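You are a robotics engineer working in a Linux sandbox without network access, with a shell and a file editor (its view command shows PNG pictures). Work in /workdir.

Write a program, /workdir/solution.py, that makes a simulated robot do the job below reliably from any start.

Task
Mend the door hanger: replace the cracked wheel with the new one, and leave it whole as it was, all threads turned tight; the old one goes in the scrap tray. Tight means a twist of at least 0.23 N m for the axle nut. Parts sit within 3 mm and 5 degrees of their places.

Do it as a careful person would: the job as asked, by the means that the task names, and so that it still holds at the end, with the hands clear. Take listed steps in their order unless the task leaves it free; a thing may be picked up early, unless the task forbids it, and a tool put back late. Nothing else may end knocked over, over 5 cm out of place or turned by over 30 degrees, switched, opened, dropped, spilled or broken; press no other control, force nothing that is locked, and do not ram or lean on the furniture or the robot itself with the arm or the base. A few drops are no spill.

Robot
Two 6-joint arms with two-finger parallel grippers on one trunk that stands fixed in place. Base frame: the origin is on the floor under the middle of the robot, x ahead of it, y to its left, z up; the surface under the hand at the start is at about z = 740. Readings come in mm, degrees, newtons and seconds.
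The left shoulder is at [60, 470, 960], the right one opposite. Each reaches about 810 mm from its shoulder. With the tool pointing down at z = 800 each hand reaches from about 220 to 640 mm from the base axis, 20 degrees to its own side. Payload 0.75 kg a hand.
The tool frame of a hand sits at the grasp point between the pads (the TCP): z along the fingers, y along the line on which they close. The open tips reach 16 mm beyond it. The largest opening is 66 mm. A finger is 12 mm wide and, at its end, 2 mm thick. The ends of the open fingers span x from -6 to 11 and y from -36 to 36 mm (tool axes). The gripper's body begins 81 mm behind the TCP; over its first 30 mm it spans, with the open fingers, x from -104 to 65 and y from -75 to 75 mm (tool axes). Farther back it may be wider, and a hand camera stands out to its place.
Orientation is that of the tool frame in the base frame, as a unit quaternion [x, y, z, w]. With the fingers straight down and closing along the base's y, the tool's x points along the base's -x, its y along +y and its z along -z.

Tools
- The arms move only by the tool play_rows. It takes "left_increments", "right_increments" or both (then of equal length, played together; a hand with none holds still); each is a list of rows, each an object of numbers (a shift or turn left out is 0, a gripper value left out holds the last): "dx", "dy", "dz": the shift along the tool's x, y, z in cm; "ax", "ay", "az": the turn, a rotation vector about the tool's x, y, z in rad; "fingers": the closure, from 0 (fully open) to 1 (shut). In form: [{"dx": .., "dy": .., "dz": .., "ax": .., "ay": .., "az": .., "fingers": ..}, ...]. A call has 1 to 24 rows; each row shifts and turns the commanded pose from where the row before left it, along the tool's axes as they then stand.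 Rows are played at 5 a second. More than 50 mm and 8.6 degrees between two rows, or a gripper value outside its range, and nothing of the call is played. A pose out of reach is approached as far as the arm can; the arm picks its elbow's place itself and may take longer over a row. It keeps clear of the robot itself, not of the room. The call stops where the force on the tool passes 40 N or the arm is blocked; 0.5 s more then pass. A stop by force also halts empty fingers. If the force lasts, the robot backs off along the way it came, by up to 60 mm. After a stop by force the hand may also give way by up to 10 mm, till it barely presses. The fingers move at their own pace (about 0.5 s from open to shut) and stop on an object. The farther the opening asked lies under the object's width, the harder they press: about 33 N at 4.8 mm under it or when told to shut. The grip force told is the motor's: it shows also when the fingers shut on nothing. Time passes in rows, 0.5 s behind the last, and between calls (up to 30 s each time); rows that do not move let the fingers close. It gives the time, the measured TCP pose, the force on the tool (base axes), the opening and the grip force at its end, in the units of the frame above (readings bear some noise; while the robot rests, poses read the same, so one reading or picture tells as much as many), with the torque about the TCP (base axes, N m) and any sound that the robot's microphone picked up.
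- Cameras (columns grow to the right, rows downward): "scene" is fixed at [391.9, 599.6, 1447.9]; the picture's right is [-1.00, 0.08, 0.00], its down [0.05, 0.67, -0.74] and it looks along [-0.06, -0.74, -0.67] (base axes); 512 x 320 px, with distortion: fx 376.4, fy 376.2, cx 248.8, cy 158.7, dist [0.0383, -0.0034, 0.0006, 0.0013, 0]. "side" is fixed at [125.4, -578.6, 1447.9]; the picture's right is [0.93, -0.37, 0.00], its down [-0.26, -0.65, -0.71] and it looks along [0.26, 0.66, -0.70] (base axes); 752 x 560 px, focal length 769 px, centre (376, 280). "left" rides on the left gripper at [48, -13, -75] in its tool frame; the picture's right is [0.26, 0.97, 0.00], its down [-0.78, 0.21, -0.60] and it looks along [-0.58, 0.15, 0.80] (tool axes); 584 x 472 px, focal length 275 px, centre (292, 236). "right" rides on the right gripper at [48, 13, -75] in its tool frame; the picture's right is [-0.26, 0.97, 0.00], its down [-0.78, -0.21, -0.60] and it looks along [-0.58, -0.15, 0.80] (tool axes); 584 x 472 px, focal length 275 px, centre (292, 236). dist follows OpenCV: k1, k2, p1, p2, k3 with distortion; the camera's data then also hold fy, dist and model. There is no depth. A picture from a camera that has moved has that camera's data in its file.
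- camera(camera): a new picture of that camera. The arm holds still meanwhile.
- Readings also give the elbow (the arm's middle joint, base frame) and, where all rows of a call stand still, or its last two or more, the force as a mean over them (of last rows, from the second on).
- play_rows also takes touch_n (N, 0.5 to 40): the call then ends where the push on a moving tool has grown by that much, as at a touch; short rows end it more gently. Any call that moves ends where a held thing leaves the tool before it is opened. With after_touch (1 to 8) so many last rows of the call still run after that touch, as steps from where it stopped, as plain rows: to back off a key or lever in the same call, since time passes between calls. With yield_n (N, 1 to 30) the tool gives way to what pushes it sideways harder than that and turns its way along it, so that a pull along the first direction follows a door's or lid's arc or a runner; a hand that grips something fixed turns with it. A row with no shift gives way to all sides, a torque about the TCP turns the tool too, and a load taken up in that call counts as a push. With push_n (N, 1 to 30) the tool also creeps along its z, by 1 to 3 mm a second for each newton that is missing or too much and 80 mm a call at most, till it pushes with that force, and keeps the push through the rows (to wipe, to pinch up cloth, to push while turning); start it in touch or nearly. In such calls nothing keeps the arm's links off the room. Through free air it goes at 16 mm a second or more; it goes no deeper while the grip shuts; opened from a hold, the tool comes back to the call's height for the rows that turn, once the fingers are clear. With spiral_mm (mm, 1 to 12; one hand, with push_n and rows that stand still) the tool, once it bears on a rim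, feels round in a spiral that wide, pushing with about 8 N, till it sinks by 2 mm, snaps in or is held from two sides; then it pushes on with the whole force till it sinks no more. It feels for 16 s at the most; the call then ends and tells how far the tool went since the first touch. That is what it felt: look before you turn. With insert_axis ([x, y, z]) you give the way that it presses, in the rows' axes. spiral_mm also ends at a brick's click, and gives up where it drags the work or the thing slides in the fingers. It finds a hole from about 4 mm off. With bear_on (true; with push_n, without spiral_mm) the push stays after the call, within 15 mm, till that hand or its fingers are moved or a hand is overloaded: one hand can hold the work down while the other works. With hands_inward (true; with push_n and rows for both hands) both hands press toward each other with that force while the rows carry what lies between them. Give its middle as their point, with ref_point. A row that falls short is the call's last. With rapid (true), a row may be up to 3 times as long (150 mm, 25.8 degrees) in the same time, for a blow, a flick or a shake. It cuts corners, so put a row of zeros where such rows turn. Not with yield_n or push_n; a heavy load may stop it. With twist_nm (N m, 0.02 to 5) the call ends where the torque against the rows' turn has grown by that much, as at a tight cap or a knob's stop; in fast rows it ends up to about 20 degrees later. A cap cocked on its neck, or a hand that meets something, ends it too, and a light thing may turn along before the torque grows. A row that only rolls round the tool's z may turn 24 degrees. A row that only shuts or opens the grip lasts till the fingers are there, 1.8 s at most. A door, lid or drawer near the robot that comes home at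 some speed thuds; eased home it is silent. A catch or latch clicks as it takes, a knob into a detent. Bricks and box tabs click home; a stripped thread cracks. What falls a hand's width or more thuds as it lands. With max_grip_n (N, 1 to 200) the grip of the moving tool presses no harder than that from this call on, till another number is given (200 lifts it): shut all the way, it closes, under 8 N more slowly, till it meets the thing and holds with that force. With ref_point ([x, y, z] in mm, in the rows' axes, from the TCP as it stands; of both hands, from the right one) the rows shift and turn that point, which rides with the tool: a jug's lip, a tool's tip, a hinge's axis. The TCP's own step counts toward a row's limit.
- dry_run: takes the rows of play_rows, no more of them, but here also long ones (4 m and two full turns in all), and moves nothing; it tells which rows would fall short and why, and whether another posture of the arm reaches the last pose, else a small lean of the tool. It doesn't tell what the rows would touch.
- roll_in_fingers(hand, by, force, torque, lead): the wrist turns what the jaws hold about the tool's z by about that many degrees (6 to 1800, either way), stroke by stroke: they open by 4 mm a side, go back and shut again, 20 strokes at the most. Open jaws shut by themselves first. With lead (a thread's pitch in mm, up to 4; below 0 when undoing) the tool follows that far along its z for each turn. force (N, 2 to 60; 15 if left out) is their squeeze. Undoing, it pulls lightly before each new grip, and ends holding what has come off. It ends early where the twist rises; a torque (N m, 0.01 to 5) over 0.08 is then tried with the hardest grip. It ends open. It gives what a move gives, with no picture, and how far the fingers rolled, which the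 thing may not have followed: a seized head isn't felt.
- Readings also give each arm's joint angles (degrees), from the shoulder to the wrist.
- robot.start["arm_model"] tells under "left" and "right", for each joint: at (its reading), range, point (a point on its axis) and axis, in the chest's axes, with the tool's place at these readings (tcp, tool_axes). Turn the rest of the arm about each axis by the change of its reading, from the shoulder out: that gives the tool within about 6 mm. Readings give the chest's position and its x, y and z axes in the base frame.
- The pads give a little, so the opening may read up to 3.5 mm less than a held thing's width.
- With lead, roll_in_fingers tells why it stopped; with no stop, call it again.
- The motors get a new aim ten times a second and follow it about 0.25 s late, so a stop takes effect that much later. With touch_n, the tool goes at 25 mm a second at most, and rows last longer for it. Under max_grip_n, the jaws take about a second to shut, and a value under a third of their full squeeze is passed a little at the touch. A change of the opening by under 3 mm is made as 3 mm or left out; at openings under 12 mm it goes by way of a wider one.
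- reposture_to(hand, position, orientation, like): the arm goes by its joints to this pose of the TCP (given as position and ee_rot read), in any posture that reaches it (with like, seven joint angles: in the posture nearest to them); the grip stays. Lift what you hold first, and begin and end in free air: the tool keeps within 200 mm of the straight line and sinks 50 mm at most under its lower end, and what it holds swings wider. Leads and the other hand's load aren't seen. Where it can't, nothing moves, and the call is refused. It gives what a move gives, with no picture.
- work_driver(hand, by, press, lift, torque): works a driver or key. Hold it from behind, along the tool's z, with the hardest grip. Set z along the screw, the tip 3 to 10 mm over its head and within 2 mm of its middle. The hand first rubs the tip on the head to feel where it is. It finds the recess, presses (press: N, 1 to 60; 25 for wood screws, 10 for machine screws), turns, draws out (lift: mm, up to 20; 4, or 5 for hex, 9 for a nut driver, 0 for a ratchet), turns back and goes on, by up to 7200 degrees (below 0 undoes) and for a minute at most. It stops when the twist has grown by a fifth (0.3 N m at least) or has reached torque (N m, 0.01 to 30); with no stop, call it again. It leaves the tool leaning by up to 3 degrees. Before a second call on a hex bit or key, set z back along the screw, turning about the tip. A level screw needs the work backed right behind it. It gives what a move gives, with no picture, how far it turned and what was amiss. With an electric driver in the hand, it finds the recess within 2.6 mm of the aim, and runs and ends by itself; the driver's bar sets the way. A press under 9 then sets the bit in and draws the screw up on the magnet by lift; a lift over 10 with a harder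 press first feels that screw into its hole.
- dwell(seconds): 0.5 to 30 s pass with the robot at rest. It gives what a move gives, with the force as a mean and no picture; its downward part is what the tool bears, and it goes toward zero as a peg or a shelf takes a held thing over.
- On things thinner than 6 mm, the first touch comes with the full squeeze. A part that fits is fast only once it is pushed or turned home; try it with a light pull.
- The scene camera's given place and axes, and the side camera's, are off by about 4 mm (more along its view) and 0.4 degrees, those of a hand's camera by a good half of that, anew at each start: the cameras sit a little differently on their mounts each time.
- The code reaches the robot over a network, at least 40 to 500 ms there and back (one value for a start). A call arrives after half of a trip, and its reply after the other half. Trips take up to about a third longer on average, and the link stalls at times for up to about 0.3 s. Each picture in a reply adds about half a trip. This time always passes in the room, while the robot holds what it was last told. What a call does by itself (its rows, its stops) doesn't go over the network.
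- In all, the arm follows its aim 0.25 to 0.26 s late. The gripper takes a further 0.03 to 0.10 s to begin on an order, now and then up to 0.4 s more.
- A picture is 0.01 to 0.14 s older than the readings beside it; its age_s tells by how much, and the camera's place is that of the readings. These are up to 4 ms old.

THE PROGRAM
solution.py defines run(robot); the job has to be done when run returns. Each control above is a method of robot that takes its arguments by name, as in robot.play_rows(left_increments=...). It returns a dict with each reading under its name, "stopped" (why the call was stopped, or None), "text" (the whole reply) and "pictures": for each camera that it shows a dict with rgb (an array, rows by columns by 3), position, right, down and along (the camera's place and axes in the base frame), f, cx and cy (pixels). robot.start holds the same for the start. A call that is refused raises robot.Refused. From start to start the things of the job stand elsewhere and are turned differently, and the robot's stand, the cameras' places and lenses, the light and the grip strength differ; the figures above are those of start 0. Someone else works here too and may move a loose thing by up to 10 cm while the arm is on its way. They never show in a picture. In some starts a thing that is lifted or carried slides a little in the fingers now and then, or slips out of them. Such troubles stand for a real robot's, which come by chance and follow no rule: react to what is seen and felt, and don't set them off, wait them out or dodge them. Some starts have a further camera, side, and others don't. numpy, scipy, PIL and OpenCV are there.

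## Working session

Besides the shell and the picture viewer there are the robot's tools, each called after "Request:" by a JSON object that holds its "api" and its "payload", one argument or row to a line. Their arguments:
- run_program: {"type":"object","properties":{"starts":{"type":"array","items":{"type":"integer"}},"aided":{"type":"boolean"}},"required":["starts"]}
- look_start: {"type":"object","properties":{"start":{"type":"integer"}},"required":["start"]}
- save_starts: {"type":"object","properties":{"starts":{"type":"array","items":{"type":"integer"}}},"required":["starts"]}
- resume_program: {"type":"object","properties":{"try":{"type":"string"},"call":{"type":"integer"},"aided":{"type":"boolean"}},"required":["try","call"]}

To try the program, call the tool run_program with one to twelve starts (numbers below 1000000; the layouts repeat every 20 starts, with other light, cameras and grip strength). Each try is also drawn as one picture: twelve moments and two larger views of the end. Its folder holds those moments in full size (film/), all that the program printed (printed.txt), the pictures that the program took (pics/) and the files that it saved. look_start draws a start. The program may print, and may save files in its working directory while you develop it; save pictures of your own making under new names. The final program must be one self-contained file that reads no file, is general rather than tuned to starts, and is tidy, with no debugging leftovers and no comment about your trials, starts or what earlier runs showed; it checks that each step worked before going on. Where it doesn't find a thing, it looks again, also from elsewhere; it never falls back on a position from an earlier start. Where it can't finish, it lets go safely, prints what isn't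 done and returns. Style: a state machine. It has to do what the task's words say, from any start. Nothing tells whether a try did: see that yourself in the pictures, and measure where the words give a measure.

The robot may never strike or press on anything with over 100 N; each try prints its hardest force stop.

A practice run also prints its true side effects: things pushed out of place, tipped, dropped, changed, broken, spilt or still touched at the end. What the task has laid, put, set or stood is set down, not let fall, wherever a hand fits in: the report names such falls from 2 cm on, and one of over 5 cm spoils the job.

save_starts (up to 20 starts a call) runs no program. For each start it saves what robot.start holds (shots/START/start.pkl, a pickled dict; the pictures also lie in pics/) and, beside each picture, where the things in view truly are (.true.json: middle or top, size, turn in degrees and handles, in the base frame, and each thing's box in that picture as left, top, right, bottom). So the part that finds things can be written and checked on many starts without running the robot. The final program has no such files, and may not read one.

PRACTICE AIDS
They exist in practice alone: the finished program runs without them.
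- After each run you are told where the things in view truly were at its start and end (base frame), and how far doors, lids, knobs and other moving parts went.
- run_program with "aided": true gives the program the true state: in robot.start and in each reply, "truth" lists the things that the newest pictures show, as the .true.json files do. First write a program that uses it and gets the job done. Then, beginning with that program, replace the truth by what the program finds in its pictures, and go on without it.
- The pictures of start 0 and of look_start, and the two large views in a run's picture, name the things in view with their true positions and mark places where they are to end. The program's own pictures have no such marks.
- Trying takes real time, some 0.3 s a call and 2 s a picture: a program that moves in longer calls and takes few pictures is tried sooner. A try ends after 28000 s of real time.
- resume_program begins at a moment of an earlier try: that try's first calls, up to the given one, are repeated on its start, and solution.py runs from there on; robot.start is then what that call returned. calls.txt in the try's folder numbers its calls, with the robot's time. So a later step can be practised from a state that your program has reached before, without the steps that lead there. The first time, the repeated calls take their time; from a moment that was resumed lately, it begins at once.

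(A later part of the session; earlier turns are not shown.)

```bash
cd /workdir; cat src/c_vis.py src/e_bench.py
```

```text
# ---------------------------------------------------------------- seeing

OFF_BENCH = 500.0  # the floor's height where nothing can lie


def sample(image, px):
    """Bilinear lookup at pixel positions of any shape (..., 2)."""
    flat = px.reshape(-1, 2)
    rows = np.zeros((len(flat) // 1024 * 1024 + 1024, 2), np.float32)
    rows[:len(flat)] = flat
    out = cv2.remap(image, rows.reshape(-1, 1024, 2), None, cv2.INTER_LINEAR, borderMode=cv2.BORDER_REPLICATE)
    return out.reshape((-1,) + image.shape[2:])[:len(flat)].reshape(px.shape[:-1] + image.shape[2:])


def blur(image, sigma):
    return cv2.GaussianBlur(image.astype(np.float32), (0, 0), sigma)


def grow(image, radius):
    return cv2.dilate(image.astype(np.float32), cv2.getStructuringElement(cv2.MORPH_ELLIPSE, (2 * radius + 1,) * 2))


class Shot:
    """One picture of a hand camera at a known pose. A scene is a list of (shape, its pose in the world)."""

    def __init__(self, picture, camera, gains=1.0):
        self.camera, self.f = camera, picture['f']
        self.centre = np.float32([picture['cx'], picture['cy']]) - 0.5
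        self.smooth = blur(np.asarray(picture['rgb']) * gains, 0.7)
        self.tones = tone(self.smooth)
        self.clear = np.zeros(self.smooth.shape[:2], np.float32)
        self.clear[3:-3, 3:-3] = 1

    @property
    def view(self):
        return inv(self.camera)

    def project(self, P):
        return self.centre + self.f * P[..., :2] / np.maximum(P[..., 2:], 1.0)

    def rays(self, px):
        """The rays through pixels, in the world's axes, as long as one step of depth."""
        return raised((px - self.centre) / self.f, 1) @ self.camera[:3, :3].T

    def hide(self, P, margin):
        """Leaves the convex hull of these camera points out of all matching."""
        hull = cv2.convexHull(np.clip(self.project(P), -4000, 4000).round().astype(np.int32))
        cv2.fillConvexPoly(self.clear, hull, 0)
        cv2.polylines(self.clear, [hull], True, 0, 2 * margin)

    def cast(self, scene, px):
        """The depth and paint that the scene has at these pixels; the bare bench is endlessly deep."""
        rays = self.rays(px)
        depth, paint = np.full(len(px), np.inf), np.zeros(len(px), int)
        for shape, T in scene:
            t, p = shape.hit(apply(inv(T), self.camera[:3, 3]), rays @ T[:3, :3])
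            paint, depth = np.where(t < depth, p, paint), np.minimum(t, depth)
        return depth, paint

    def render(self, scene):
        rows, columns = self.clear.shape
        px = np.stack(np.meshgrid(np.arange(0.5, columns, 2), np.arange(0.5, rows, 2)), -1)
        return [cv2.resize(np.minimum(x, 1e4).astype(np.float32).reshape(px.shape[:2]), (columns, rows),
                           interpolation=cv2.INTER_NEAREST) for x in self.cast(scene, px.reshape(-1, 2))]

    def outline(self, shape, T, scene):
        """The edges that should show: points, their normals in the picture, the change of tone across them."""
        eye, T_seen = apply(inv(T), self.camera[:3, 3]), self.view @ T
        step = np.clip(shape.step / 3, 2, 4) * max(np.linalg.norm(eye - shape.high * UP), 60) / self.f
        points, ways = np.vstack([s.edges(eye, step) for s in shape.solids]).transpose(1, 0, 2)
        seen = apply(T_seen, points)
        keep = (seen[:, 2] > 20) & (sample(self.clear, self.project(seen)) > 0.99)
        points, ways, seen = points[keep], ways[keep], seen[keep]
        px = self.project(seen)
        normal = unit(self.project(apply(T_seen, points + 0.05 * ways)) - px)[:, ::-1] * [1, -1]
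        probes = px + np.array([-2.0, -0.1, 0.1, 2.0])[:, None, None] * normal
        depth, paint = (x.reshape(4, -1) for x in self.cast([(shape, T)] + scene, probes.reshape(-1, 2)))
        change, wide = TONES[paint[2]] - TONES[paint[1]], TONES[paint[3]] - TONES[paint[0]]
        size, kinds = np.linalg.norm(change, axis=1), paint[1:3] // 2 * 2
        # Steel may look lighter or darker than anything, and so may one face of a part beside another.
        vague = (kinds == PAINT_INDEX['steel']).any(0) | (kinds[0] == kinds[1])
        keep = (depth[1:3].max(0) > seen[:, 2] - 1.0) & (size > np.where(vague, 0, 0.2))
        lone = keep & (np.linalg.norm(wide - change, axis=1) < 0.6 * size)
        keep = lone if lone.sum() > 0.2 * keep.sum() else keep
        change[vague] = 0
        return points[keep], normal[keep], change[keep]

    def edge_offsets(self, px, normal, change, reach):
        """How far along its normal each edge really lies, and whether it was found. No change stands for any."""
        steps = np.arange(-reach - 1.5, reach + 1.6, 0.5)
        tones = sample(self.tones, px[:, None] + steps[None, :, None] * normal[:, None])
        rise, size = tones[:, 6:] - tones[:, :-6], (change ** 2).sum(1, keepdims=True)
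        rise = np.where(size > 0, np.einsum('nsc,nc->ns', rise, change / (size + 1e-9)),
                        np.linalg.norm(rise * [1, 0.6, 0.6], axis=2) / 0.4)
        peak = np.ones_like(rise, bool)
        peak[:, 1:] &= rise[:, 1:] >= rise[:, :-1]
        peak[:, :-1] &= rise[:, :-1] >= rise[:, 1:]
        merit = np.where(peak, np.minimum(rise, 0.8) * np.exp(-0.7 * (steps[3:-3] / reach) ** 2), -1)
        best = merit.argmax(1)
        rough, found = steps[3:-3][best], rise[np.arange(len(px)), best] > 0.18
        steps = np.arange(-2.5, 2.6, 0.25)
        colours = sample(self.smooth, px[:, None] + (rough[:, None] + steps)[..., None] * normal[:, None])
        level = np.einsum('nsc,nc->ns', colours, unit(colours[:, -3] - colours[:, 2]))
        rise = level[:, 6:] - level[:, :-6]
        weight = np.maximum(rise - 0.75 * rise.max(1, keepdims=True), 0) + 1e-9
        return rough + weight @ steps[3:-3] / weight.sum(1), found

    def jacobian(self, T, points, normal):
        """Movement of edge points along their normals for a small motion of the shape at T in the camera."""
        seen = apply(T, points)
        pull = np.c_[normal, -(normal * seen[:, :2]).sum(1) / seen[:, 2]] * (self.f / seen[:, 2:]) @ T[:3, :3]
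        return np.c_[pull, np.cross(points, pull)]


class Fit:
    """A shape's pose, the information that the pictures gave on it, and the share of its edges that matched."""

    def __init__(self, T, info, share):
        self.T, self.info, self.share, self.merit = T, info, share, 0.0


def align(edges_at, guess, cov, reaches=(6, 3, 2), begin=None):
    """Draws edges onto the pictures. The guess and its covariance (in its own frame) weigh in."""
    T, prior = guess if begin is None else begin, np.linalg.inv(cov)
    for reach in reaches:
        matches = []
        for shot, points, normal, change in edges_at(T):
            if len(points) >= 8:
                px = shot.project(apply(shot.view @ T, points))
                matches.append((shot, points, normal, px, *shot.edge_offsets(px, normal, change, reach)))
        if not matches:
            return Fit(guess, np.zeros((6, 6)), 0.0)
        for scale in np.geomspace(0.8 * reach, max(0.5, 0.18 * reach), 5):
            info, pull, good = np.zeros((6, 6)), -prior @ motion(inv(guess) @ T), []
            for shot, points, normal, px, offset, found in matches:
                miss = offset + ((px - shot.project(apply(shot.view @ T, points))) * normal).sum(1)
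                weight = found / (1 + (miss / scale) ** 2) ** 2 / (0.25 + 0.01 * len(points))
                J = shot.jacobian(shot.view @ T, points, normal)
                info, pull = info + J.T @ (J * weight[:, None]), pull + J.T @ (weight * miss)
                good.append(found & (np.abs(miss) < 1.2))
            T = T @ nudge(np.linalg.solve(info + prior, pull))
    return Fit(T, info, np.concatenate(good).mean())


def fit(shots, shape, scene, guess, cov, **options):
    return align(lambda T: [(shot, *shot.outline(shape, T, scene)) for shot in shots], guess, cov, **options)


def poses_of(R, p):
    T = np.tile(np.eye(4), (len(p), 1, 1))
    T[:, :3, :3], T[:, :3, 3] = R, p
    return T


def turn_all(poses, P):
    """Directions turned by each of many poses."""
    return P.astype(np.float32) @ poses[:, :3, :3].astype(np.float32).transpose(0, 2, 1)


def apply_all(poses, P):
    return turn_all(poses, P) + poses[:, None, :3, 3].astype(np.float32)


def climb(merits, poses, steps, keep=10, rounds=14, brood=50):
    """From the best of many poses, random steps that grow finer. The steps are a covariance in a pose's frame."""
    random = np.random.default_rng(0)
    scores = np.concatenate([merits(poses[i:i + 2000], False) for i in range(0, len(poses), 2000)])
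    best = []
    for _ in range(keep):
        best.append(poses[scores.argmax()])
        alike = np.abs(poses[:, :3, 2] @ best[-1][:3, 2]) > 0.9
        near = np.linalg.norm(poses[:, :3, 3] - best[-1][:3, 3], axis=1) < 2.5 * np.sqrt(steps[0, 0])
        scores[near] -= np.where(alike[near], 0.15, 0.04)
        scores[(poses == best[-1]).all((1, 2))] = -np.inf
    best = np.array(best)
    for width in np.geomspace(1, 0.07, rounds):
        draws = width * random.standard_normal((keep * brood, 6)) @ np.linalg.cholesky(steps).T
        draws *= random.random(draws.shape) < 0.6
        draws[::brood] = 0
        poses = np.repeat(best, brood, 0) @ poses_of(rot(draws[:, 3:]), draws[:, :3])
        scores = merits(poses, width < 0.4).reshape(keep, brood)
        best = poses[np.arange(keep) * brood + scores.argmax(1)]
    return best[np.argsort(-scores.max(1))]


class Clues:
    """The colours of a shape and the edges in one picture that the known scene doesn't explain."""

    def __init__(self, shot, shape, scene):
        self.shot, self.shape = shot, shape
        self.depth, paint = shot.render(scene)
        known = np.max([grow(paint // 2 * 2 == p, 2) * likeness(shot.tones, p)
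                        for p in np.unique(paint.astype(int) // 2 * 2)], 0)
        paints, self.layers = np.unique(shape.paints, return_inverse=True)
        likes = [likeness(shot.tones, p) for p in paints]
        gains = [(like * (1 - known) - (1 - like) * (0.4 + 0.6 * known) - 0.05) * shot.clear for like in likes]
        across, down = (cv2.Sobel(shot.tones * np.float32([1, 0.6, 0.6]), -1, *way) / 8 for way in ((1, 0), (0, 1)))
        grain = np.stack([(across ** 2 - down ** 2).sum(2), 2 * (across * down).sum(2)], -1)
        grain /= np.linalg.norm(grain, axis=2, keepdims=True) + 0.035 ** 2
        expected = grow(paint, 2) != -grow(-paint, 2)
        grain = np.dstack([grain * (1 - 0.5 * expected)[..., None], np.ones_like(paint)]) * shot.clear[..., None]
        self.main_gain = np.maximum(gains[np.bincount(self.layers, shape.areas).argmax()], 0)
        self.maps = {sharp: (np.vstack([blur(gain, sigma) for gain in gains]), blur(grain, sigma))
                     for sharp, sigma in ((False, 2.5), (True, 0.8))}

    def merits(self, poses, sharp):
        """How well each pose of the shape explains the picture."""
        shot, shape, (gains, grain) = self.shot, self.shape, self.maps[sharp]
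        seen, (rows, columns) = shot.view @ poses, shot.clear.shape
        eyes = -np.einsum('kij,ki->kj', seen[:, :3, :3], seen[:, :3, 3])

        def facing(points, normals):
            return (eyes @ normals.T - (points * normals).sum(1)) / np.linalg.norm(eyes, axis=1, keepdims=True)

        def pixels(P):
            px = np.clip(shot.project(P), 0, np.float32([columns - 1, rows - 1]))
            return px, P[..., 2] < sample(self.depth, px) + 4

        px, shows = pixels(apply_all(seen, shape.skin))
        px[..., 1] += rows * self.layers
        faces = (sample(gains, px) * shows * np.maximum(facing(shape.skin, shape.normals), 0)) @ shape.areas
        points, ways, first, second = shape.creases[::1 + len(shape.creases) // 120].transpose(1, 0, 2)
        P, W = apply_all(seen, points), turn_all(seen, ways)
        px, shows = pixels(P)
        u, v = (W[..., i] * P[..., 2] - P[..., i] * W[..., 2] for i in (0, 1))
        met = sample(grain, px)
        along = (met[..., 0] * (v * v - u * u) - met[..., 1] * 2 * u * v) / (u * u + v * v + 1e-6) - 0.15 * met[..., 2]
        # An edge counts the less, the more its faces are foreshortened.
        weight = np.clip(1.4 * np.maximum(facing(points, first), 0.5 * facing(points, second)), 0, 1)
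        return 0.5 * faces + 2 * (along * shows * weight).mean(1)

    def lures(self, count, floor, near, radius, random):
        """Rays drawn toward patches of the shape's colour and size."""
        shot, shape = self.shot, self.shape
        eye, (rows, columns) = shot.camera[:3, 3], shot.clear.shape
        rays = shot.rays(np.stack(np.meshgrid(np.arange(columns), np.arange(rows)), -1).reshape(-1, 2))
        depth = np.minimum(self.depth.ravel(), eye[2] / np.maximum(-rays[:, 2], 0.05))
        ground, size = eye + depth[:, None] * rays, min((shape.high - shape.low)[:2]) * shot.f / (1.2 * eye[2])
        lure = (np.maximum(blur(self.main_gain, size / 4) - 0.8 * blur(self.main_gain, size), 0).ravel() * depth) ** 1.5
        lure *= (np.hypot(*(ground - near)[:, :2].T) < radius) & (floor(ground)[..., 0] < OFF_BENCH)
        lure = (lure + 1e-9) * (unit(rays)[:, 2] < -0.4)
        return rays[random.choice(len(lure), count, p=lure / lure.sum())]


def unrest(shape, poses, floor):
    """How far each pose is from resting: sunk into the floor, or with nothing under one of its sides."""
    P = apply_all(poses, shape.feet)
    gaps = P[..., 2:] - floor(P)
    out = P[..., :2] - apply_all(poses, shape.middle[None])[..., :2]
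    way = unit(poses[:, None, :2, 2] + 1e-6)
    along, across = (out * way).sum(2), out[..., 0] * way[..., 1] - out[..., 1] * way[..., 0]
    loose = np.max([np.where(side > -1, gaps[..., 1], np.inf).min(1) for side in (along, -along, across, -across)], 0)
    return np.clip(0.03 * (np.maximum(loose, -gaps[..., 0].min(1)) - 0.08 * shape.radius - 1), 0, 0.6)


class Finder:
    """Finds a shape in pictures of a scene that is otherwise known."""

    def __init__(self, shots, shape, scene):
        self.shots, self.shape, self.scene = shots, shape, scene
        self.clues = [Clues(shot, shape, scene) for shot in shots]

    def merits(self, poses, sharp):
        return sum(clues.merits(poses, sharp) for clues in self.clues) / min(len(self.clues), 2)

    def track(self, guess, cov):
        """A fit from a guess that may be as poor as its covariance tells."""
        draws = np.random.default_rng(0).standard_normal((1000, 6)) @ np.linalg.cholesky(cov).T
        back, prior = inv(guess), np.linalg.inv(cov)

        def merits(poses, sharp):
            off = back @ poses
            off = np.c_[off[:, :3, 3], rotvec(off[:, :3, :3])]
            return self.merits(poses, sharp) - 0.008 * ((off @ prior) * off).sum(1)

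        best = climb(merits, guess @ poses_of(rot(draws[:, 3:]), draws[:, :3]), cov / 4, keep=3, rounds=10)[0]
        fits = [fit(self.shots, self.shape, self.scene, guess, cov, reaches=(5, 3, 2), begin=T) for T in (best, guess)]
        for found in fits:
            found.merit = merits(found.T[None], True)[0]
        return max(fits, key=lambda found: found.share + found.merit)

    def spot(self, floor, near, radius, level):
        """The best fit within a radius of a place, lying level or in any way.

        The floor gives, under any points, the height that is certain and the height that there may be.
        """
        shape, random, share = self.shape, np.random.default_rng(0), 20000 // len(self.shots)
        rays = np.vstack([clues.lures(share, floor, near, radius, random) for clues in self.clues])
        eyes, count = np.repeat([shot.camera[:3, 3] for shot in self.shots], share, 0), len(rays)
        angles = random.uniform(0, [360, 1, 360], (count, 3))
        angles[:, 1] = 0 if level else np.interp(angles[:, 1], (0.3, 0.7, 0.9), (0, 35, 90))
        poses = poses_of(Rotation.from_euler('ZXZ', angles, degrees=True).as_matrix(), np.zeros((count, 3)))
        marks = shape.middle + (random.choice(shape.skin, count) - shape.middle) * random.random((count, 1))
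        marks, feet = np.einsum('kij,kj->ki', poses[:, :3, :3], marks), turn_all(poses, shape.feet)
        # Each guess slides along its ray, from some height, until it stands on the floor.
        rise = random.uniform(0, 110, count)
        for _ in range(3):
            poses[:, :3, 3] = eyes + ((rise + marks[:, 2] - eyes[:, 2]) / rays[:, 2])[:, None] * rays - marks
            rise = np.minimum((floor(feet + poses[:, None, :3, 3])[..., 0] - feet[..., 2]).max(1), 110)

        def merits(poses, sharp):
            return self.merits(poses, sharp) * (1 + poses[:, 2, 3] / 300) - unrest(shape, poses, floor)

        step, tried, fits = 0.08 * shape.radius + 1.5, [], []
        for T in climb(merits, poses, spread(step, (1.5, 1.5, 5) if level else 8), keep=16, rounds=18):
            if len(tried) < 4 and all(np.linalg.norm((T - other)[:3, 2:] * [shape.radius, 1]) > step for other in tried):
                tried.append(T)
                fits.append(self.track(T, spread(step, (2, 2, 4) if level else 6)))
                fits[-1].merit -= unrest(shape, fits[-1].T[None], floor)[0]
        return max(fits, key=lambda found: found.share + found.merit)


# One finger in the tool's frame, y counted from half the opening: three edges that its camera sees, and two hulls.
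FINGER_EDGES = (((8.4, 0.0, 16.0), (-1.26, 0.0, 15.9), 6, -1),
                ((-1.26, 0.0, 15.9), (-21.58, 5.65, -40.0), 24, -1),
                ((8.4, 2.13, 16.1), (16.19, 18.46, -22.0), 20, 1))
FINGER_HULLS = (np.array([(8.4, 0, 16), (-1.3, 0, 16), (8.4, 2.1, 16), (16.2, 18.5, -22), (16.2, 3.8, -22),
                          (-33, 8.5, -70), (-33, 40, -70), (10, 40, -70), (10, 8.5, -70)]),
                np.array([(x, y, z) for x, z in ((12, -16), (21, -29), (22, -45), (18, -65), (0, -65))
                          for y in (4, 36)]))


def hide_fingers(shot, mount, width):
    for side in (1, -1):
        for hull in FINGER_HULLS:
            shot.hide(apply(inv(mount), (hull + [0, width / 2, 0]) * [1, side, 1]), 3)


def fit_mount(picture, width, nominal):
    """The camera's true place on the hand, from how it sees the open fingers."""
    shot, edges = Shot(picture, nominal), []
    change = TONES[PAINT_INDEX['table']] - TONES[PAINT_INDEX['dark'] + 1]
    for side in (1, -1):
        for a, b, count, sense in FINGER_EDGES:
            a, b = ((np.array(end) + [0, width / 2, 0]) * [1, side, 1] for end in (a, b))
            points = a + np.outer(np.linspace(0.6 / count + 0.04, 0.8, count), b - a)
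            px = shot.project(apply(shot.view, points))
            normal = unit(px[-1] - px[0])[::-1] * [1, -1] * sense * side
            edges.append((points, np.tile(normal, (count, 1)), np.tile(change, (count, 1))))
    edges = [np.vstack(x) for x in zip(*edges)]
    cov = adjoint(nominal) @ spread((3.5, 3.5, 6.5), 0.5) @ adjoint(nominal).T
    found = align(lambda T: [(shot, *edges)], np.eye(4), cov, (26, 16, 8, 4, 2))
    return inv(found.T) @ nominal, found.share


# ---------------------------------------------------------------- the bench and the parts

CELL, EXTENT = 2.0, 520.0
CELLS = np.stack(np.meshgrid(*[np.arange(-EXTENT, EXTENT, CELL)] * 2, 0.0), -1)[:, :, 0]
# A finger's section at four places: z, its span in x, and its inner and outer face counted from half the opening.
FINGER = np.array([(-72, -30, 27, 8.5, 27), (-45, -23, 23, 6, 25), (-22, -15, 16, 3.8, 18.5), (16, -1.3, 8.4, 0, 2.1)])
STAND_FRONT, STAND_TOP = 205.0, 845.0  # the robot's own stand, in the base frame
PAD = 3.3  # the middle of the fingertips along the tool's x


def hand_points(opening):
    """Points on those sides of a hand that could meet something."""
    slabs = [((-24, 24, 3), (-78, 78, 11), -74), ((30, 68, 3), (-24, 24, 4), -72), ((-112, -30, 6), (-26, 26, 4), -95),
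             ((-45, 45, 3), (-45, 45, 3), -150), ((-45, 45, 3), (-45, 45, 3), -200)]
    for z in (16, 12, 7, 1, -6, -14, -22, -33, -45, -60):
        x0, x1, inner, outer = (np.interp(z, FINGER[:, 0], column) for column in FINGER.T[1:])
        slabs += [((x0, x1, 4), (side * (opening / 2 + inner), side * (opening / 2 + outer), 2), z) for side in (1, -1)]
    return np.vstack([np.stack(np.meshgrid(np.linspace(*x), np.linspace(*y), z), -1).reshape(-1, 3) for x, y, z in slabs])


def under(chart, P):
    return sample(chart, (P[..., :2] + EXTENT) / CELL)


def distance_to(mask):
    return CELL * cv2.distanceTransform((~mask).astype(np.uint8), cv2.DIST_L2, 5).clip(0, EXTENT)


def heights_of(scene):
    heights = np.zeros(CELLS.shape[:2], np.float32)
    for shape, T in scene:
        middle = apply(T, shape.middle)
        near = cv2.inRange(CELLS[..., :2], middle[:2] - shape.radius, middle[:2] + shape.radius) > 0
        eye = np.r_[middle[:2], 1e5]
        rays = unit(CELLS[near] - eye)
        heights[near] = np.maximum(heights[near], eye[2] + shape.hit(apply(inv(T), eye), rays @ T[:3, :3])[0] * rays[:, 2])
    return heights


class Chart:
    """Where pictures showed the bench bare, and where they showed something at the height of an overhanging tool."""

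    def __init__(self):
        self.bare, self.overhung = np.zeros((2,) + CELLS.shape[:2], np.float32)

    def enter(self, shot, scene, margin):
        """Takes in a picture, but for the known scene and a margin of so many pixels round it."""
        open_to_view = shot.clear * (grow(shot.render(scene)[1], margin) == 0)
        like_bench = likeness(blur(shot.tones, 1), PAINT_INDEX['table'])

        def at_height(z):
            P = apply(shot.view, CELLS + z * UP)
            px, near = shot.project(P), (P[..., 2] > 20) & (np.linalg.norm(P, axis=2) < 2 * shot.camera[2, 3])
            return near & (sample(open_to_view, px) > 0.99), sample(like_bench, px) > 0.4

        shows, bare = at_height(0)
        self.bare[shows] = np.where(bare, 1, 0.75 * self.bare)[shows]
        shows, bare = at_height(22)
        self.overhung = np.clip(self.overhung + shows * (2 * grow(blur(shows & ~bare, 0.7) > 0.4, 3) - 1), -2, 2)


class Terrain:
    """What a hand must keep off: the known scene, and all of the bench that hasn't been seen bare."""

    def __init__(self, chart, scene, left_out, world):
        heights, ahead = heights_of(scene), apply(world, CELLS)[..., 0]
        gap = distance_to(heights + heights_of(left_out) > 0)
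        known = (chart.bare > 0.5) | (gap < 5)
        depth = distance_to(known & (distance_to(distance_to(blur(known, 1.5) < 0.5) > 14) < 30))
        unknown = distance_to(depth > 5) < 6
        # Unknown things are taken to be low, but beyond the block they may rise steeply.
        tallest = 45 + 2 * np.maximum(ahead - apply(world, BLOCK.hull)[:, 0].max(), 0)
        heights[ahead < STAND_FRONT] = STAND_TOP - BENCH
        overhangs = 28 * ((chart.overhung > 0) & (gap > 20))
        feared = np.max([heights, overhangs, unknown * np.minimum(20 + 2 * depth, tallest)], 0)
        self.solid, self.feared, self.wide = grow(heights, 1), grow(feared, 2), grow(feared, 7)
        self.room, self.clutter = distance_to(feared > 0), blur(feared > heights, 10)
        self.floors = np.dstack([-grow(-heights, 2), self.feared])
        self.floors[(distance_to(depth > 70) < 70) | (ahead < STAND_FRONT)] = OFF_BENCH

    def floor(self, P):
        return under(self.floors, P)

    def costs(self, arm, poses, opening, rise=0.0):
        """How awkward each pose of a hand is, for reach, lean and closeness; endless where it can't be taken."""
        slack = np.minimum(arm.slack(poses), arm.slack(shift(z=rise) @ poses))
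        lean = np.degrees(np.arccos(np.clip(-poses[:, 2, 2], -1, 1)))
        costs = np.maximum(40 - slack, 0) / 25 + lean / 30 + (lean / 28) ** 2 + 0.1 * (1 - poses[:, :3, 0] @ arm.at[:3, 0])
        able = (slack > 6) & (slack < 400) & (lean < 55)
        if able.any():
            P = apply_all(poses[able], hand_points(opening))
            solid, feared = ((under(chart, P) - P[..., 2]).max(1) for chart in (self.solid, self.feared))
            costs[able] += np.where(solid > -0.3, np.inf, 0.15 * np.maximum(feared, 0))
        return np.where(able, costs, np.inf)


def cheapest(arm, poses, costs, sweep=0.0):
    """The cost and the pose of the best choice that the joints allow, also when turned by the sweep."""
    for i in np.argsort(costs)[:min(40, np.isfinite(costs).sum())]:
        ends = [arm.posture(turned(poses[i], rz(deg))) for deg in {0.0, sweep}]
        if all(q is not None for q in ends) and abs(ends[0][5] - ends[-1][5]) < np.pi:
            return costs[i], poses[i]
    return np.inf, None


def upright(T):
    """The same pose of a part with its upper face as z; both faces of each part are alike."""
    return T if T[2, 2] >= 0 else T @ pose(DOWN)


class Part:
    """A loose thing and what is believed of it. It looks the same after each turn by its step, in degrees."""

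    def __init__(self, name, shape, seat=None, step=15, width=0.0, weight=0.1):
        self.name, self.shape, self.seat, self.width, self.weight = name, shape, seat, width, weight
        self.turns = np.array([pose(rz(deg)) for deg in range(0, 360, step)])
        self.half, self.opening = shape.high[2], min(width + 11, OPENING)
        self.bores = raised(shape.solids[0].bores[:, :2], 0)
        self.T, self.cov = np.eye(4), np.eye(6)
        self.lost, self.half_hidden, self.tight, self.setbacks, self.stops = True, False, False, 0, 0

    def expect(self, T, mm, deg):
        self.T, self.cov, self.lost = T, spread(mm, deg), False

    def grips(self):
        """Kinds of grip across the rim, each with its cost and the hand's poses in the part's frame."""
        across = pose(rz(90 * (self.shape is PLATE)))
        for lean in (0, 8, -8, 16, -16, 25, -25, 35, -35, 45, -45):
            for shallow in (0, 1.5, 3):
                for aside in (0, 22, -22) if self.shape is PLATE else (0,):
                    hand = (across @ shift(x=aside) @ pose(rot([0, np.radians(lean), 0]) @ DOWN)
                            @ shift(-PAD, 0, self.half - 1.5 - shallow - TIP))
                    yield 2 * shallow / self.half + abs(aside) / 12, self.turns @ hand
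```

```bash
cd /workdir; sed -n 1,360p src/f_job.py
```

```text
# ---------------------------------------------------------------- the job

TIGHT = 0.23  # N m
STROKE_END = 168.0
FIRST_TURN = -100.0
HOVER = 45.0
NUT_OPENING = 34.0
SLIP = 11.0  # degrees by which a nut lags the fingers for each millimetre that it forces them apart


class Workshop:
    """What is known of the bench, and how to look at it and get about over it."""

    def __init__(self, robot):
        readings = dict(robot.start)
        self.robot, self.arms = robot, [Arm(robot, hand, readings) for hand in MOUNTS]
        self.arm, self.out = self.arms[0], list(self.arms)
        self.chart, self.strap, self.fresh = Chart(), np.eye(4), []
        self.old = Part('the cracked wheel', OLD_WHEEL, shift(*AXLE, 54), 15, 55.0, 0.7)
        self.new = Part('the new wheel', NEW_WHEEL, shift(*AXLE, 54), 15, 55.0, 0.7)
        self.collar = Part('the collar', COLLAR, shift(*AXLE, 69), 15, 24.8, 0.2)
        self.plate = Part('the cheek plate', PLATE, shift(0, -32, 78), 180, 35.5, 1.5)
        self.nuts = [Part(name, NUT, shift(*at, 86), 60, 16.3)
                     for name, at in (('the axle nut', AXLE), ("the post's nut", POST))]
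        self.tray = Part('the scrap tray', TRAY)
        self.parts = [self.old, self.new, self.collar, self.plate, *self.nuts]
        self.held, self.hold = None, np.eye(4)
        for part in self.parts:
            if part is not self.new:
                part.expect(part.seat, (1, 1, 0.5), (1, 1, 20 if part in self.nuts else 2))
                part.tight = part in self.nuts

    # ---- what is believed

    def scene(self, *left_out):
        return [(BLOCK, np.eye(4)), (STRAP, self.strap)] + [
            (part.shape, part.T) for part in self.parts + [self.tray] if not part.lost and part not in left_out]

    def terrain(self, part=None):
        left_out = [(part.shape, part.T)] if part and part is not self.held else []
        return Terrain(self.chart, self.scene(part, self.held), left_out, self.arm.world)

    def off_seat(self, part):
        """How far a part is beside its place and above it."""
        off = (inv(self.strap @ part.seat) @ part.T)[:3, 3]
        return np.hypot(*off[:2]), off[2]

    def seated(self, part):
        beside, above = self.off_seat(part)
        return not part.lost and beside < 3 and above < (4.5 if part.tight else 3) and tilt_of(part.T) < 5

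    def on_stud(self, part):
        """Whether the free length of a stud runs through one of a part's bores."""
        return any(np.hypot(*bore[:2] - stud) < 5 and bore[2] > foot
                   for bore in apply(inv(self.strap) @ part.T, part.bores) for stud, foot in ((AXLE, 43), (POST, 35)))

    def threaded(self, part):
        beside, above = self.off_seat(part)
        return part in self.nuts and beside < 2.5 and above < 11 and tilt_of(part.T) < 10

    def on_bench(self, part):
        return part.T[2, 3] < part.half + 3 and tilt_of(part.T) < 10

    def scrapped(self):
        P = apply(inv(self.tray.T) @ self.old.T, OLD_WHEEL.hull)
        return not (self.old.lost or self.tray.lost) and (np.abs(P) < TRAY.high + [0, 0, 5]).all()

    # ---- looking

    def look(self):
        """Takes a picture and learns from it where the arm, the strap and the bare bench are."""
        arm = self.arm
        if self.held:
            self.held.T = arm.at @ self.hold
        shot, scene, begin = arm.shoot(), self.scene(), None
        if not arm.sightings:
            found = spot_hanger(shot, HANGER.middle, 220)
            if found.share < 0.8:
                return shot
            arm.move_world(found.T)
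            shot.camera, begin = arm.at @ arm.mount, arm.at @ arm.mount @ shot.view @ found.T
        slope = arm.expect(arm.joints)[1]
        cov = slope @ arm.cov @ slope.T + spread(1, 0.4)
        if 0 < len(arm.sightings) < 4:
            begin = Finder([shot], HANGER, []).track(np.eye(4), cov).T
        found = fit([shot], BLOCK, scene[1:], np.eye(4), cov, begin=begin)
        if 0 < found.share < 0.7:
            found = Finder([shot], BLOCK, scene[1:]).track(np.eye(4), 4 * cov)
        if found.share > 0.7:
            arm.learn(shot.view @ found.T, found.info)
            shot.camera = arm.at @ arm.mount
            self.refit_strap(shot)
        self.chart.enter(shot, self.scene(), 14 if self.held else 2)
        self.fresh.append((arm, arm.joints, shot))
        return shot

    def fresh_shots(self, count):
        """The latest pictures taken since anything was handled, placed by what the arms have learnt by now."""
        for arm, joints, shot in self.fresh:
            shot.camera = arm.place(joints) @ arm.mount
        return [shot for _, _, shot in self.fresh[-count:]]

    def refit_strap(self, shot):
        """The strap lies loosely on its pins, and what is on its studs shifts with it."""
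        scene = self.scene()
        found = fit([shot], STRAP, scene[:1] + scene[2:], self.strap, spread((0.7, 0.5, 0.01), (0.01, 0.01, 0.3)))
        if found.share > 0.6 and np.linalg.norm(shot.camera[:3, 3]) < 300:
            for part in self.parts:
                if part is not self.held and self.off_seat(part)[0] < 3:
                    part.T = found.T @ inv(self.strap) @ part.T
            self.strap = found.T

    def refit(self, part, shot):
        """Finds a part about where it is believed and tells how well it matches, or else counts it as lost."""
        finder = Finder([shot], part.shape, self.scene(part))
        enough = 0.5 if part is self.tray else 0.7 if part.half_hidden else 0.88
        for cov in (part.cov, 2 * part.cov + spread(3, 6)):
            found = finder.track(part.T, cov)
            part.lost = found.merit < 0.05 or found.share + min(found.merit, 0.3) < enough
            if not part.lost:
                part.T, part.cov = found.T, np.linalg.inv(np.linalg.inv(cov) + found.info)
                part.cov += spread((1, 1, 0.3), (0.5, 0.5, 2))
                return found.share + found.merit
        return 0.0

    def view(self, target, distance, yaw=None, arms=None):
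        """Takes a picture of a place, with the best placed hand pointing at it."""
        terrain, choices = self.terrain(), []
        for arm in arms or self.arms:
            poses = arm.pointing_at(target, distance)
            costs = terrain.costs(arm, poses, OPENING) + 2 * (arm is not self.arm)
            costs += 0 if yaw is None else np.abs(wrap(STANCES[:, 1] - yaw)) / 30
            choices.append((*cheapest(arm, poses, costs), arm))
        _, goal, arm = min(choices, key=lambda choice: choice[0])
        if goal is None:
            return None
        self.travel(arm, goal)
        return self.look()

    # ---- getting about

    def travel(self, arm, goal):
        """Takes a hand to a pose, or to above it, high enough to clear everything; the other hand makes way."""
        for other in self.arms:
            if other is not arm:
                self.retire(other)
        self.out = [arm]
        self.fly(arm, goal)

    def retire(self, arm):
        if arm in self.out:
            self.fly(arm, inv(arm.world) @ pose(DOWN, arm.chain.shoulder * [1, 0.8, 0] + [240, 0, BENCH + 310]))
            self.out.remove(arm)

    def fly(self, arm, goal):
        self.arm, begin = arm, arm.joints
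        ends = (arm.posture(arm.within_reach(turned(goal, rz(deg)))) for deg in (0, 15, -15, 30, -30))
        end = next((q for q in ends if q is not None), None)
        if end is None:
            raise Setback('the arm has no posture for a place')
        path = np.linspace(begin, end, int(np.abs(np.degrees(end - begin) / [3, 3, 4, 7, 7, 7]).max()) + 2)
        poses = np.array([arm.place(q) for q in path])
        heights = poses[:, 2, 3].copy()
        if self.chart.bare.any():
            points = np.vstack([hand_points(arm.width),
                                apply(self.hold, self.held.shape.feet) if self.held else hand_points(OPENING)])
            P = apply_all(poses, points)
            heights += np.maximum((np.maximum(under(self.terrain().wide, P), 10) + 15 - P[..., 2]).max(1), 0)
        heights = np.minimum(np.maximum.accumulate(heights), np.maximum.accumulate(heights[::-1])[::-1])
        arm.rise(heights[0] - poses[0, 2, 3])
        arm.drive([arm.solve(arm.within_reach(shift(z=z - T[2, 3]) @ T), q) for q, T, z in zip(path, poses, heights)][1:],
                  width=None if self.held else OPENING)


def spot_hanger(shot, near, radius):
    return Finder([shot], HANGER, []).spot(lambda P: 0 * P[..., :2], near, radius, level=True)


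class Job(Workshop):
    """The state machine: each state does one step and names the next."""

    def __init__(self, robot):
        super().__init__(robot)
        self.part, self.target, self.goal, self.helper = None, None, None, None
        self.surveyed, self.rounds, self.setbacks = False, 0, 0

    # ---- planning

    def places(self, part, target, terrain, arm):
        """The poses that a part may end in at a target, with their costs."""
        if target == 'seat':
            places, costs = [self.strap @ part.seat @ shift(z=(STUD_TOP - 82) * (part in self.nuts))], [0.0]
        elif target == 'tray':
            places, costs = [shift(*self.tray.T[:2, 3], TRAY_FLOOR + part.half)], [0.0]
        else:
            places, costs = self.free_places(part, terrain, arm)
        poses = (np.reshape(places, (-1, 1, 4, 4)) @ part.turns).reshape(-1, 4, 4)
        costs = np.repeat(costs, len(part.turns))
        return poses, costs + (part is self.plate) * (poses[:, 1, 1] < -0.5)

    def free_places(self, part, terrain, arm):
        """Bare places near the hanger that the hands can work at, with few things on the way there."""
        size, ways = part.shape.high[0], CELLS - part.seat[:3, 3] * [1, 1, 0]
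        cost = np.linalg.norm(ways, axis=2) / 80 + np.maximum(part.shape.radius + 35 - terrain.room, 0) / 12
        cost += 4 * np.max([under(terrain.clutter, CELLS - share * ways) for share in np.linspace(0, 0.8, 7)], 0)
        cost += np.maximum(CELLS @ arm.world[0, :3] - 20, 0) / 20
        for user in {arm, self.helper or arm}:
            cost += np.maximum(np.linalg.norm((CELLS - user.shoulder)[..., :2], axis=2) - 550, 0) / 20
        cost[terrain.room < size + 10] = np.inf
        places, costs = [], []
        while len(places) < 8 and np.isfinite(cost).any():
            cell = np.unravel_index(cost.argmin(), cost.shape)
            for deg in (0, 45, 90, 135) if part is self.plate else (0,):
                T = pose(rz(deg), CELLS[cell] + part.half * UP)
                room = under(terrain.room, apply(T, part.shape.feet)).min()
                if room > 8:
                    places.append(T)
                    costs.append(cost[cell] + 10 / room + 0.2 * (deg > 0))
            cost[np.linalg.norm(CELLS - CELLS[cell], axis=2) < 20] = np.inf
        return places, np.array(costs) - min(costs, default=0)

    def placing(self, arm, hold, places, terrain):
        """The cost and the hand's pose for the best way to bring a held part to one of its places."""
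        part, on_stud = self.part, self.target == 'seat'
        poses = places[0] @ inv(hold)
        sweep = FIRST_TURN * (on_stud and part in self.nuts)
        rise = max(15, on_stud * (STUD_TOP + 6 + part.half - part.seat[2, 3]))
        costs = np.mean([terrain.costs(arm, places[0] @ pose(rz(deg), 3 * UP) @ inv(hold), part.opening, rise)
                         for deg in {0.0, sweep}], 0)
        return cheapest(arm, poses, costs + places[1], sweep)

    def best_grasp(self):
        """The cost, arm and pose of the best grasp that takes the part from where it lies to its target."""
        part, best = self.part, (np.inf, None, None)
        terrain, frames = self.terrain(part), [upright(part.T)]
        if tilt_of(part.T) > 60:
            frames.append(frames[0] @ pose(DOWN))
        for arm in self.arms:
            places = self.places(part, self.target, terrain, arm)
            for T in frames:
                for extra, hands in part.grips():
                    extra += 0.8 * (arm is not self.arm)
                    costs = terrain.costs(arm, T @ hands, part.opening, self.lift_of(part)) + extra
                    cost, grasp = cheapest(arm, T @ hands, np.where(costs < best[0], costs, np.inf))
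                    if grasp is not None:
                        cost += self.placing(arm, inv(grasp) @ T, places, terrain)[0]
                        best = min(best, (cost, arm, grasp), key=lambda choice: choice[0])
        return best

    def lift_of(self, part):
        """How far a part must rise to be free."""
        return max(15, (STUD_TOP + 6 + part.half - part.T[2, 3]) * self.on_stud(part))

    def plan(self, wanted):
        """Chooses between going straight to the wanted target and a stop on the bench; gives the arm and grasp."""
        part, self.target = self.part, wanted
        end = self.tray.T if wanted == 'tray' else self.strap @ part.seat
        self.helper = min(self.arms, key=lambda arm: np.linalg.norm(end[:3, 3] - arm.shoulder))
        best, detour = self.best_grasp(), 4 + 2 * part.stops
        if best[0] > detour and wanted != 'bench':
            self.target = 'bench'
            other = self.best_grasp()
            best, self.target = (other, 'bench') if other[0] + detour < best[0] else (best, wanted)
        return best[1:]

    def best_drag(self):
        """The cost, pose, arm and way for drawing the part to where there is more room round it."""
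        part, terrain, choices = self.part, self.terrain(self.part), []
        feet, shares = apply(part.T, part.shape.feet), np.linspace(0, 1, 6)
        spots = apply(upright(part.T), part.bores + part.half * UP) if tilt_of(part.T) < 60 else feet[[feet[:, 2].argmax()]]

        def hindrance(way):
            passing, there = feet + shares[:, None, None] * way, feet + way
            return (np.clip(under(terrain.solid, passing) - feet[:, 2] - 2, 0, 10).mean() * 8
                    + np.clip(under(terrain.feared, passing) - feet[:, 2] - 2, 0, 10).mean() * 2
                    + np.clip(under(terrain.wide, there) - feet[:, 2].max(), 0, 10).mean()
                    - min(under(terrain.room, there).min(), 30) / 15
                    + (np.linalg.norm(way) + way @ self.arm.world[0, :3] / 2) / 80)

        ways = sorted((rz(deg) @ [mm, 0, 0] for deg in range(0, 360, 10) for mm in (25, 50, 90)), key=hindrance)
        for way, spot, arm in product(ways[part.setbacks:][:8], spots, self.arms):
            poses = arm.pointing_at(spot, TIP) @ shift(-PAD)
            costs = np.max([terrain.costs(arm, shift(*share * way) @ poses, 0, 15) for share in shares], 0)
            costs += hindrance(way) - (spot - part.T[:3, 3]) @ unit(way) / 30
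            choices.append((*cheapest(arm, poses, costs), arm, way))
        return min(choices, key=lambda choice: choice[0])

    # ---- states

    def survey(self):
        """Finds the hanger and looks at it from all sides, which shows each arm where it truly is."""
        for arm in self.arms:
            arm.adjust_camera(self.robot.camera(camera=arm.hand)['pictures'][arm.hand])
        for found in self.hanger_sightings():
            if found.share > 0.85 and found.merit > 0.2:
                break
        else:
            raise Setback('the hanger is not to be seen')
        for arm in self.arms:
            arm.move_world(found.T)
        for arm in sorted(self.arms, key=lambda arm: -np.linalg.norm(arm.shoulder)):
            target = min((np.array([0.0, y, 60]) for y in range(-30, 171, 20)),
                         key=lambda P: max(np.hypot(*(P - arm.shoulder)[:2]), 640))
            for yaw in (180, -90, 90, 0, 135, 45, -45):
                if len(arm.sightings) < 4:
                    self.view(target, (220, 150, 110, 90)[len(arm.sightings)], yaw, [arm])
            if len(arm.sightings) < 4:
                raise Setback(f'the {arm.hand} camera does not make out the hanger')
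        self.surveyed = True
        return 'choose'

    def hanger_sightings(self):
        """Looks for the hanger from where the hands are, and then from along the bench."""
        for arm in self.arms:
            arm.forget()
            yield spot_hanger(arm.shoot(), arm.at[:3, 3], 600)
        for y, arm in product((180, 40, 330), self.arms):
            self.travel(arm, pose(DOWN, (310, np.copysign(y, arm.shoulder[1]), 330)))
            yield spot_hanger(arm.shoot(), arm.at[:3, 3], 600)

    def choose(self):
        """Picks the next part to deal with, from how things lie now."""
        self.rounds += 1
        if self.rounds > 70:
            return 'give_up'
        self.part = next((part for part in self.parts + [self.tray] if part.lost), None)
        if self.part:
            return 'search'
        order = [self.new, self.collar, self.plate, *self.nuts]
        done = list(takewhile(lambda part: self.seated(part) and (part.tight or part not in self.nuts), order))
        due = order[len(done):len(done) + 1]
        if self.plate in done:
            done += [nut for nut in self.nuts if self.threaded(nut)]
        astray = [part for part in self.parts if part not in done and not self.on_bench(part)
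                  and not (part is self.old and self.scrapped())]
        waiting = sorted(astray, key=lambda part: -part.T[2, 3]) + [self.old] * (not self.scrapped()) + due
        if not waiting:
            return 'inspect'
        self.part = waiting[0]
        ready = self.part in due and all(part is self.part for part in astray)
        self.target = 'tray' if self.part is self.old else 'seat' if ready else 'bench'
        if self.threaded(self.part):
            return 'screw' if ready and not self.part.tight else 'unscrew'
        return 'pick'

    def search(self):
        """Looks for a lost part, first near where it was and then farther out, and checks a find from close by."""
        part, is_tray, doubtful = self.part, self.part is self.tray, []
        near, radius = part.T[:3, 3] * [1, 1, 0], 450 if part in (self.tray, self.new, self.old) else 260
        rings = [(0, 0)] * 4 + [(reach, deg) for reach in (140, 280) for deg in range(0, 360, 45)]
        for count, (reach, deg) in enumerate(rings):
            if count or len(self.fresh) < 2:
                place = near + rz(deg + 7 * part.setbacks) @ [reach, 0, 0] + 40 * UP
                self.view(place, 130 + reach / 4, 180 + 135 * count + 20 * part.setbacks)
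            if len(self.fresh) < 2:
                continue
            scene = self.scene() + [(part.shape, T) for match, T in doubtful if match]
            finder = Finder(self.fresh_shots(3 if count else 14), part.shape, scene)
```

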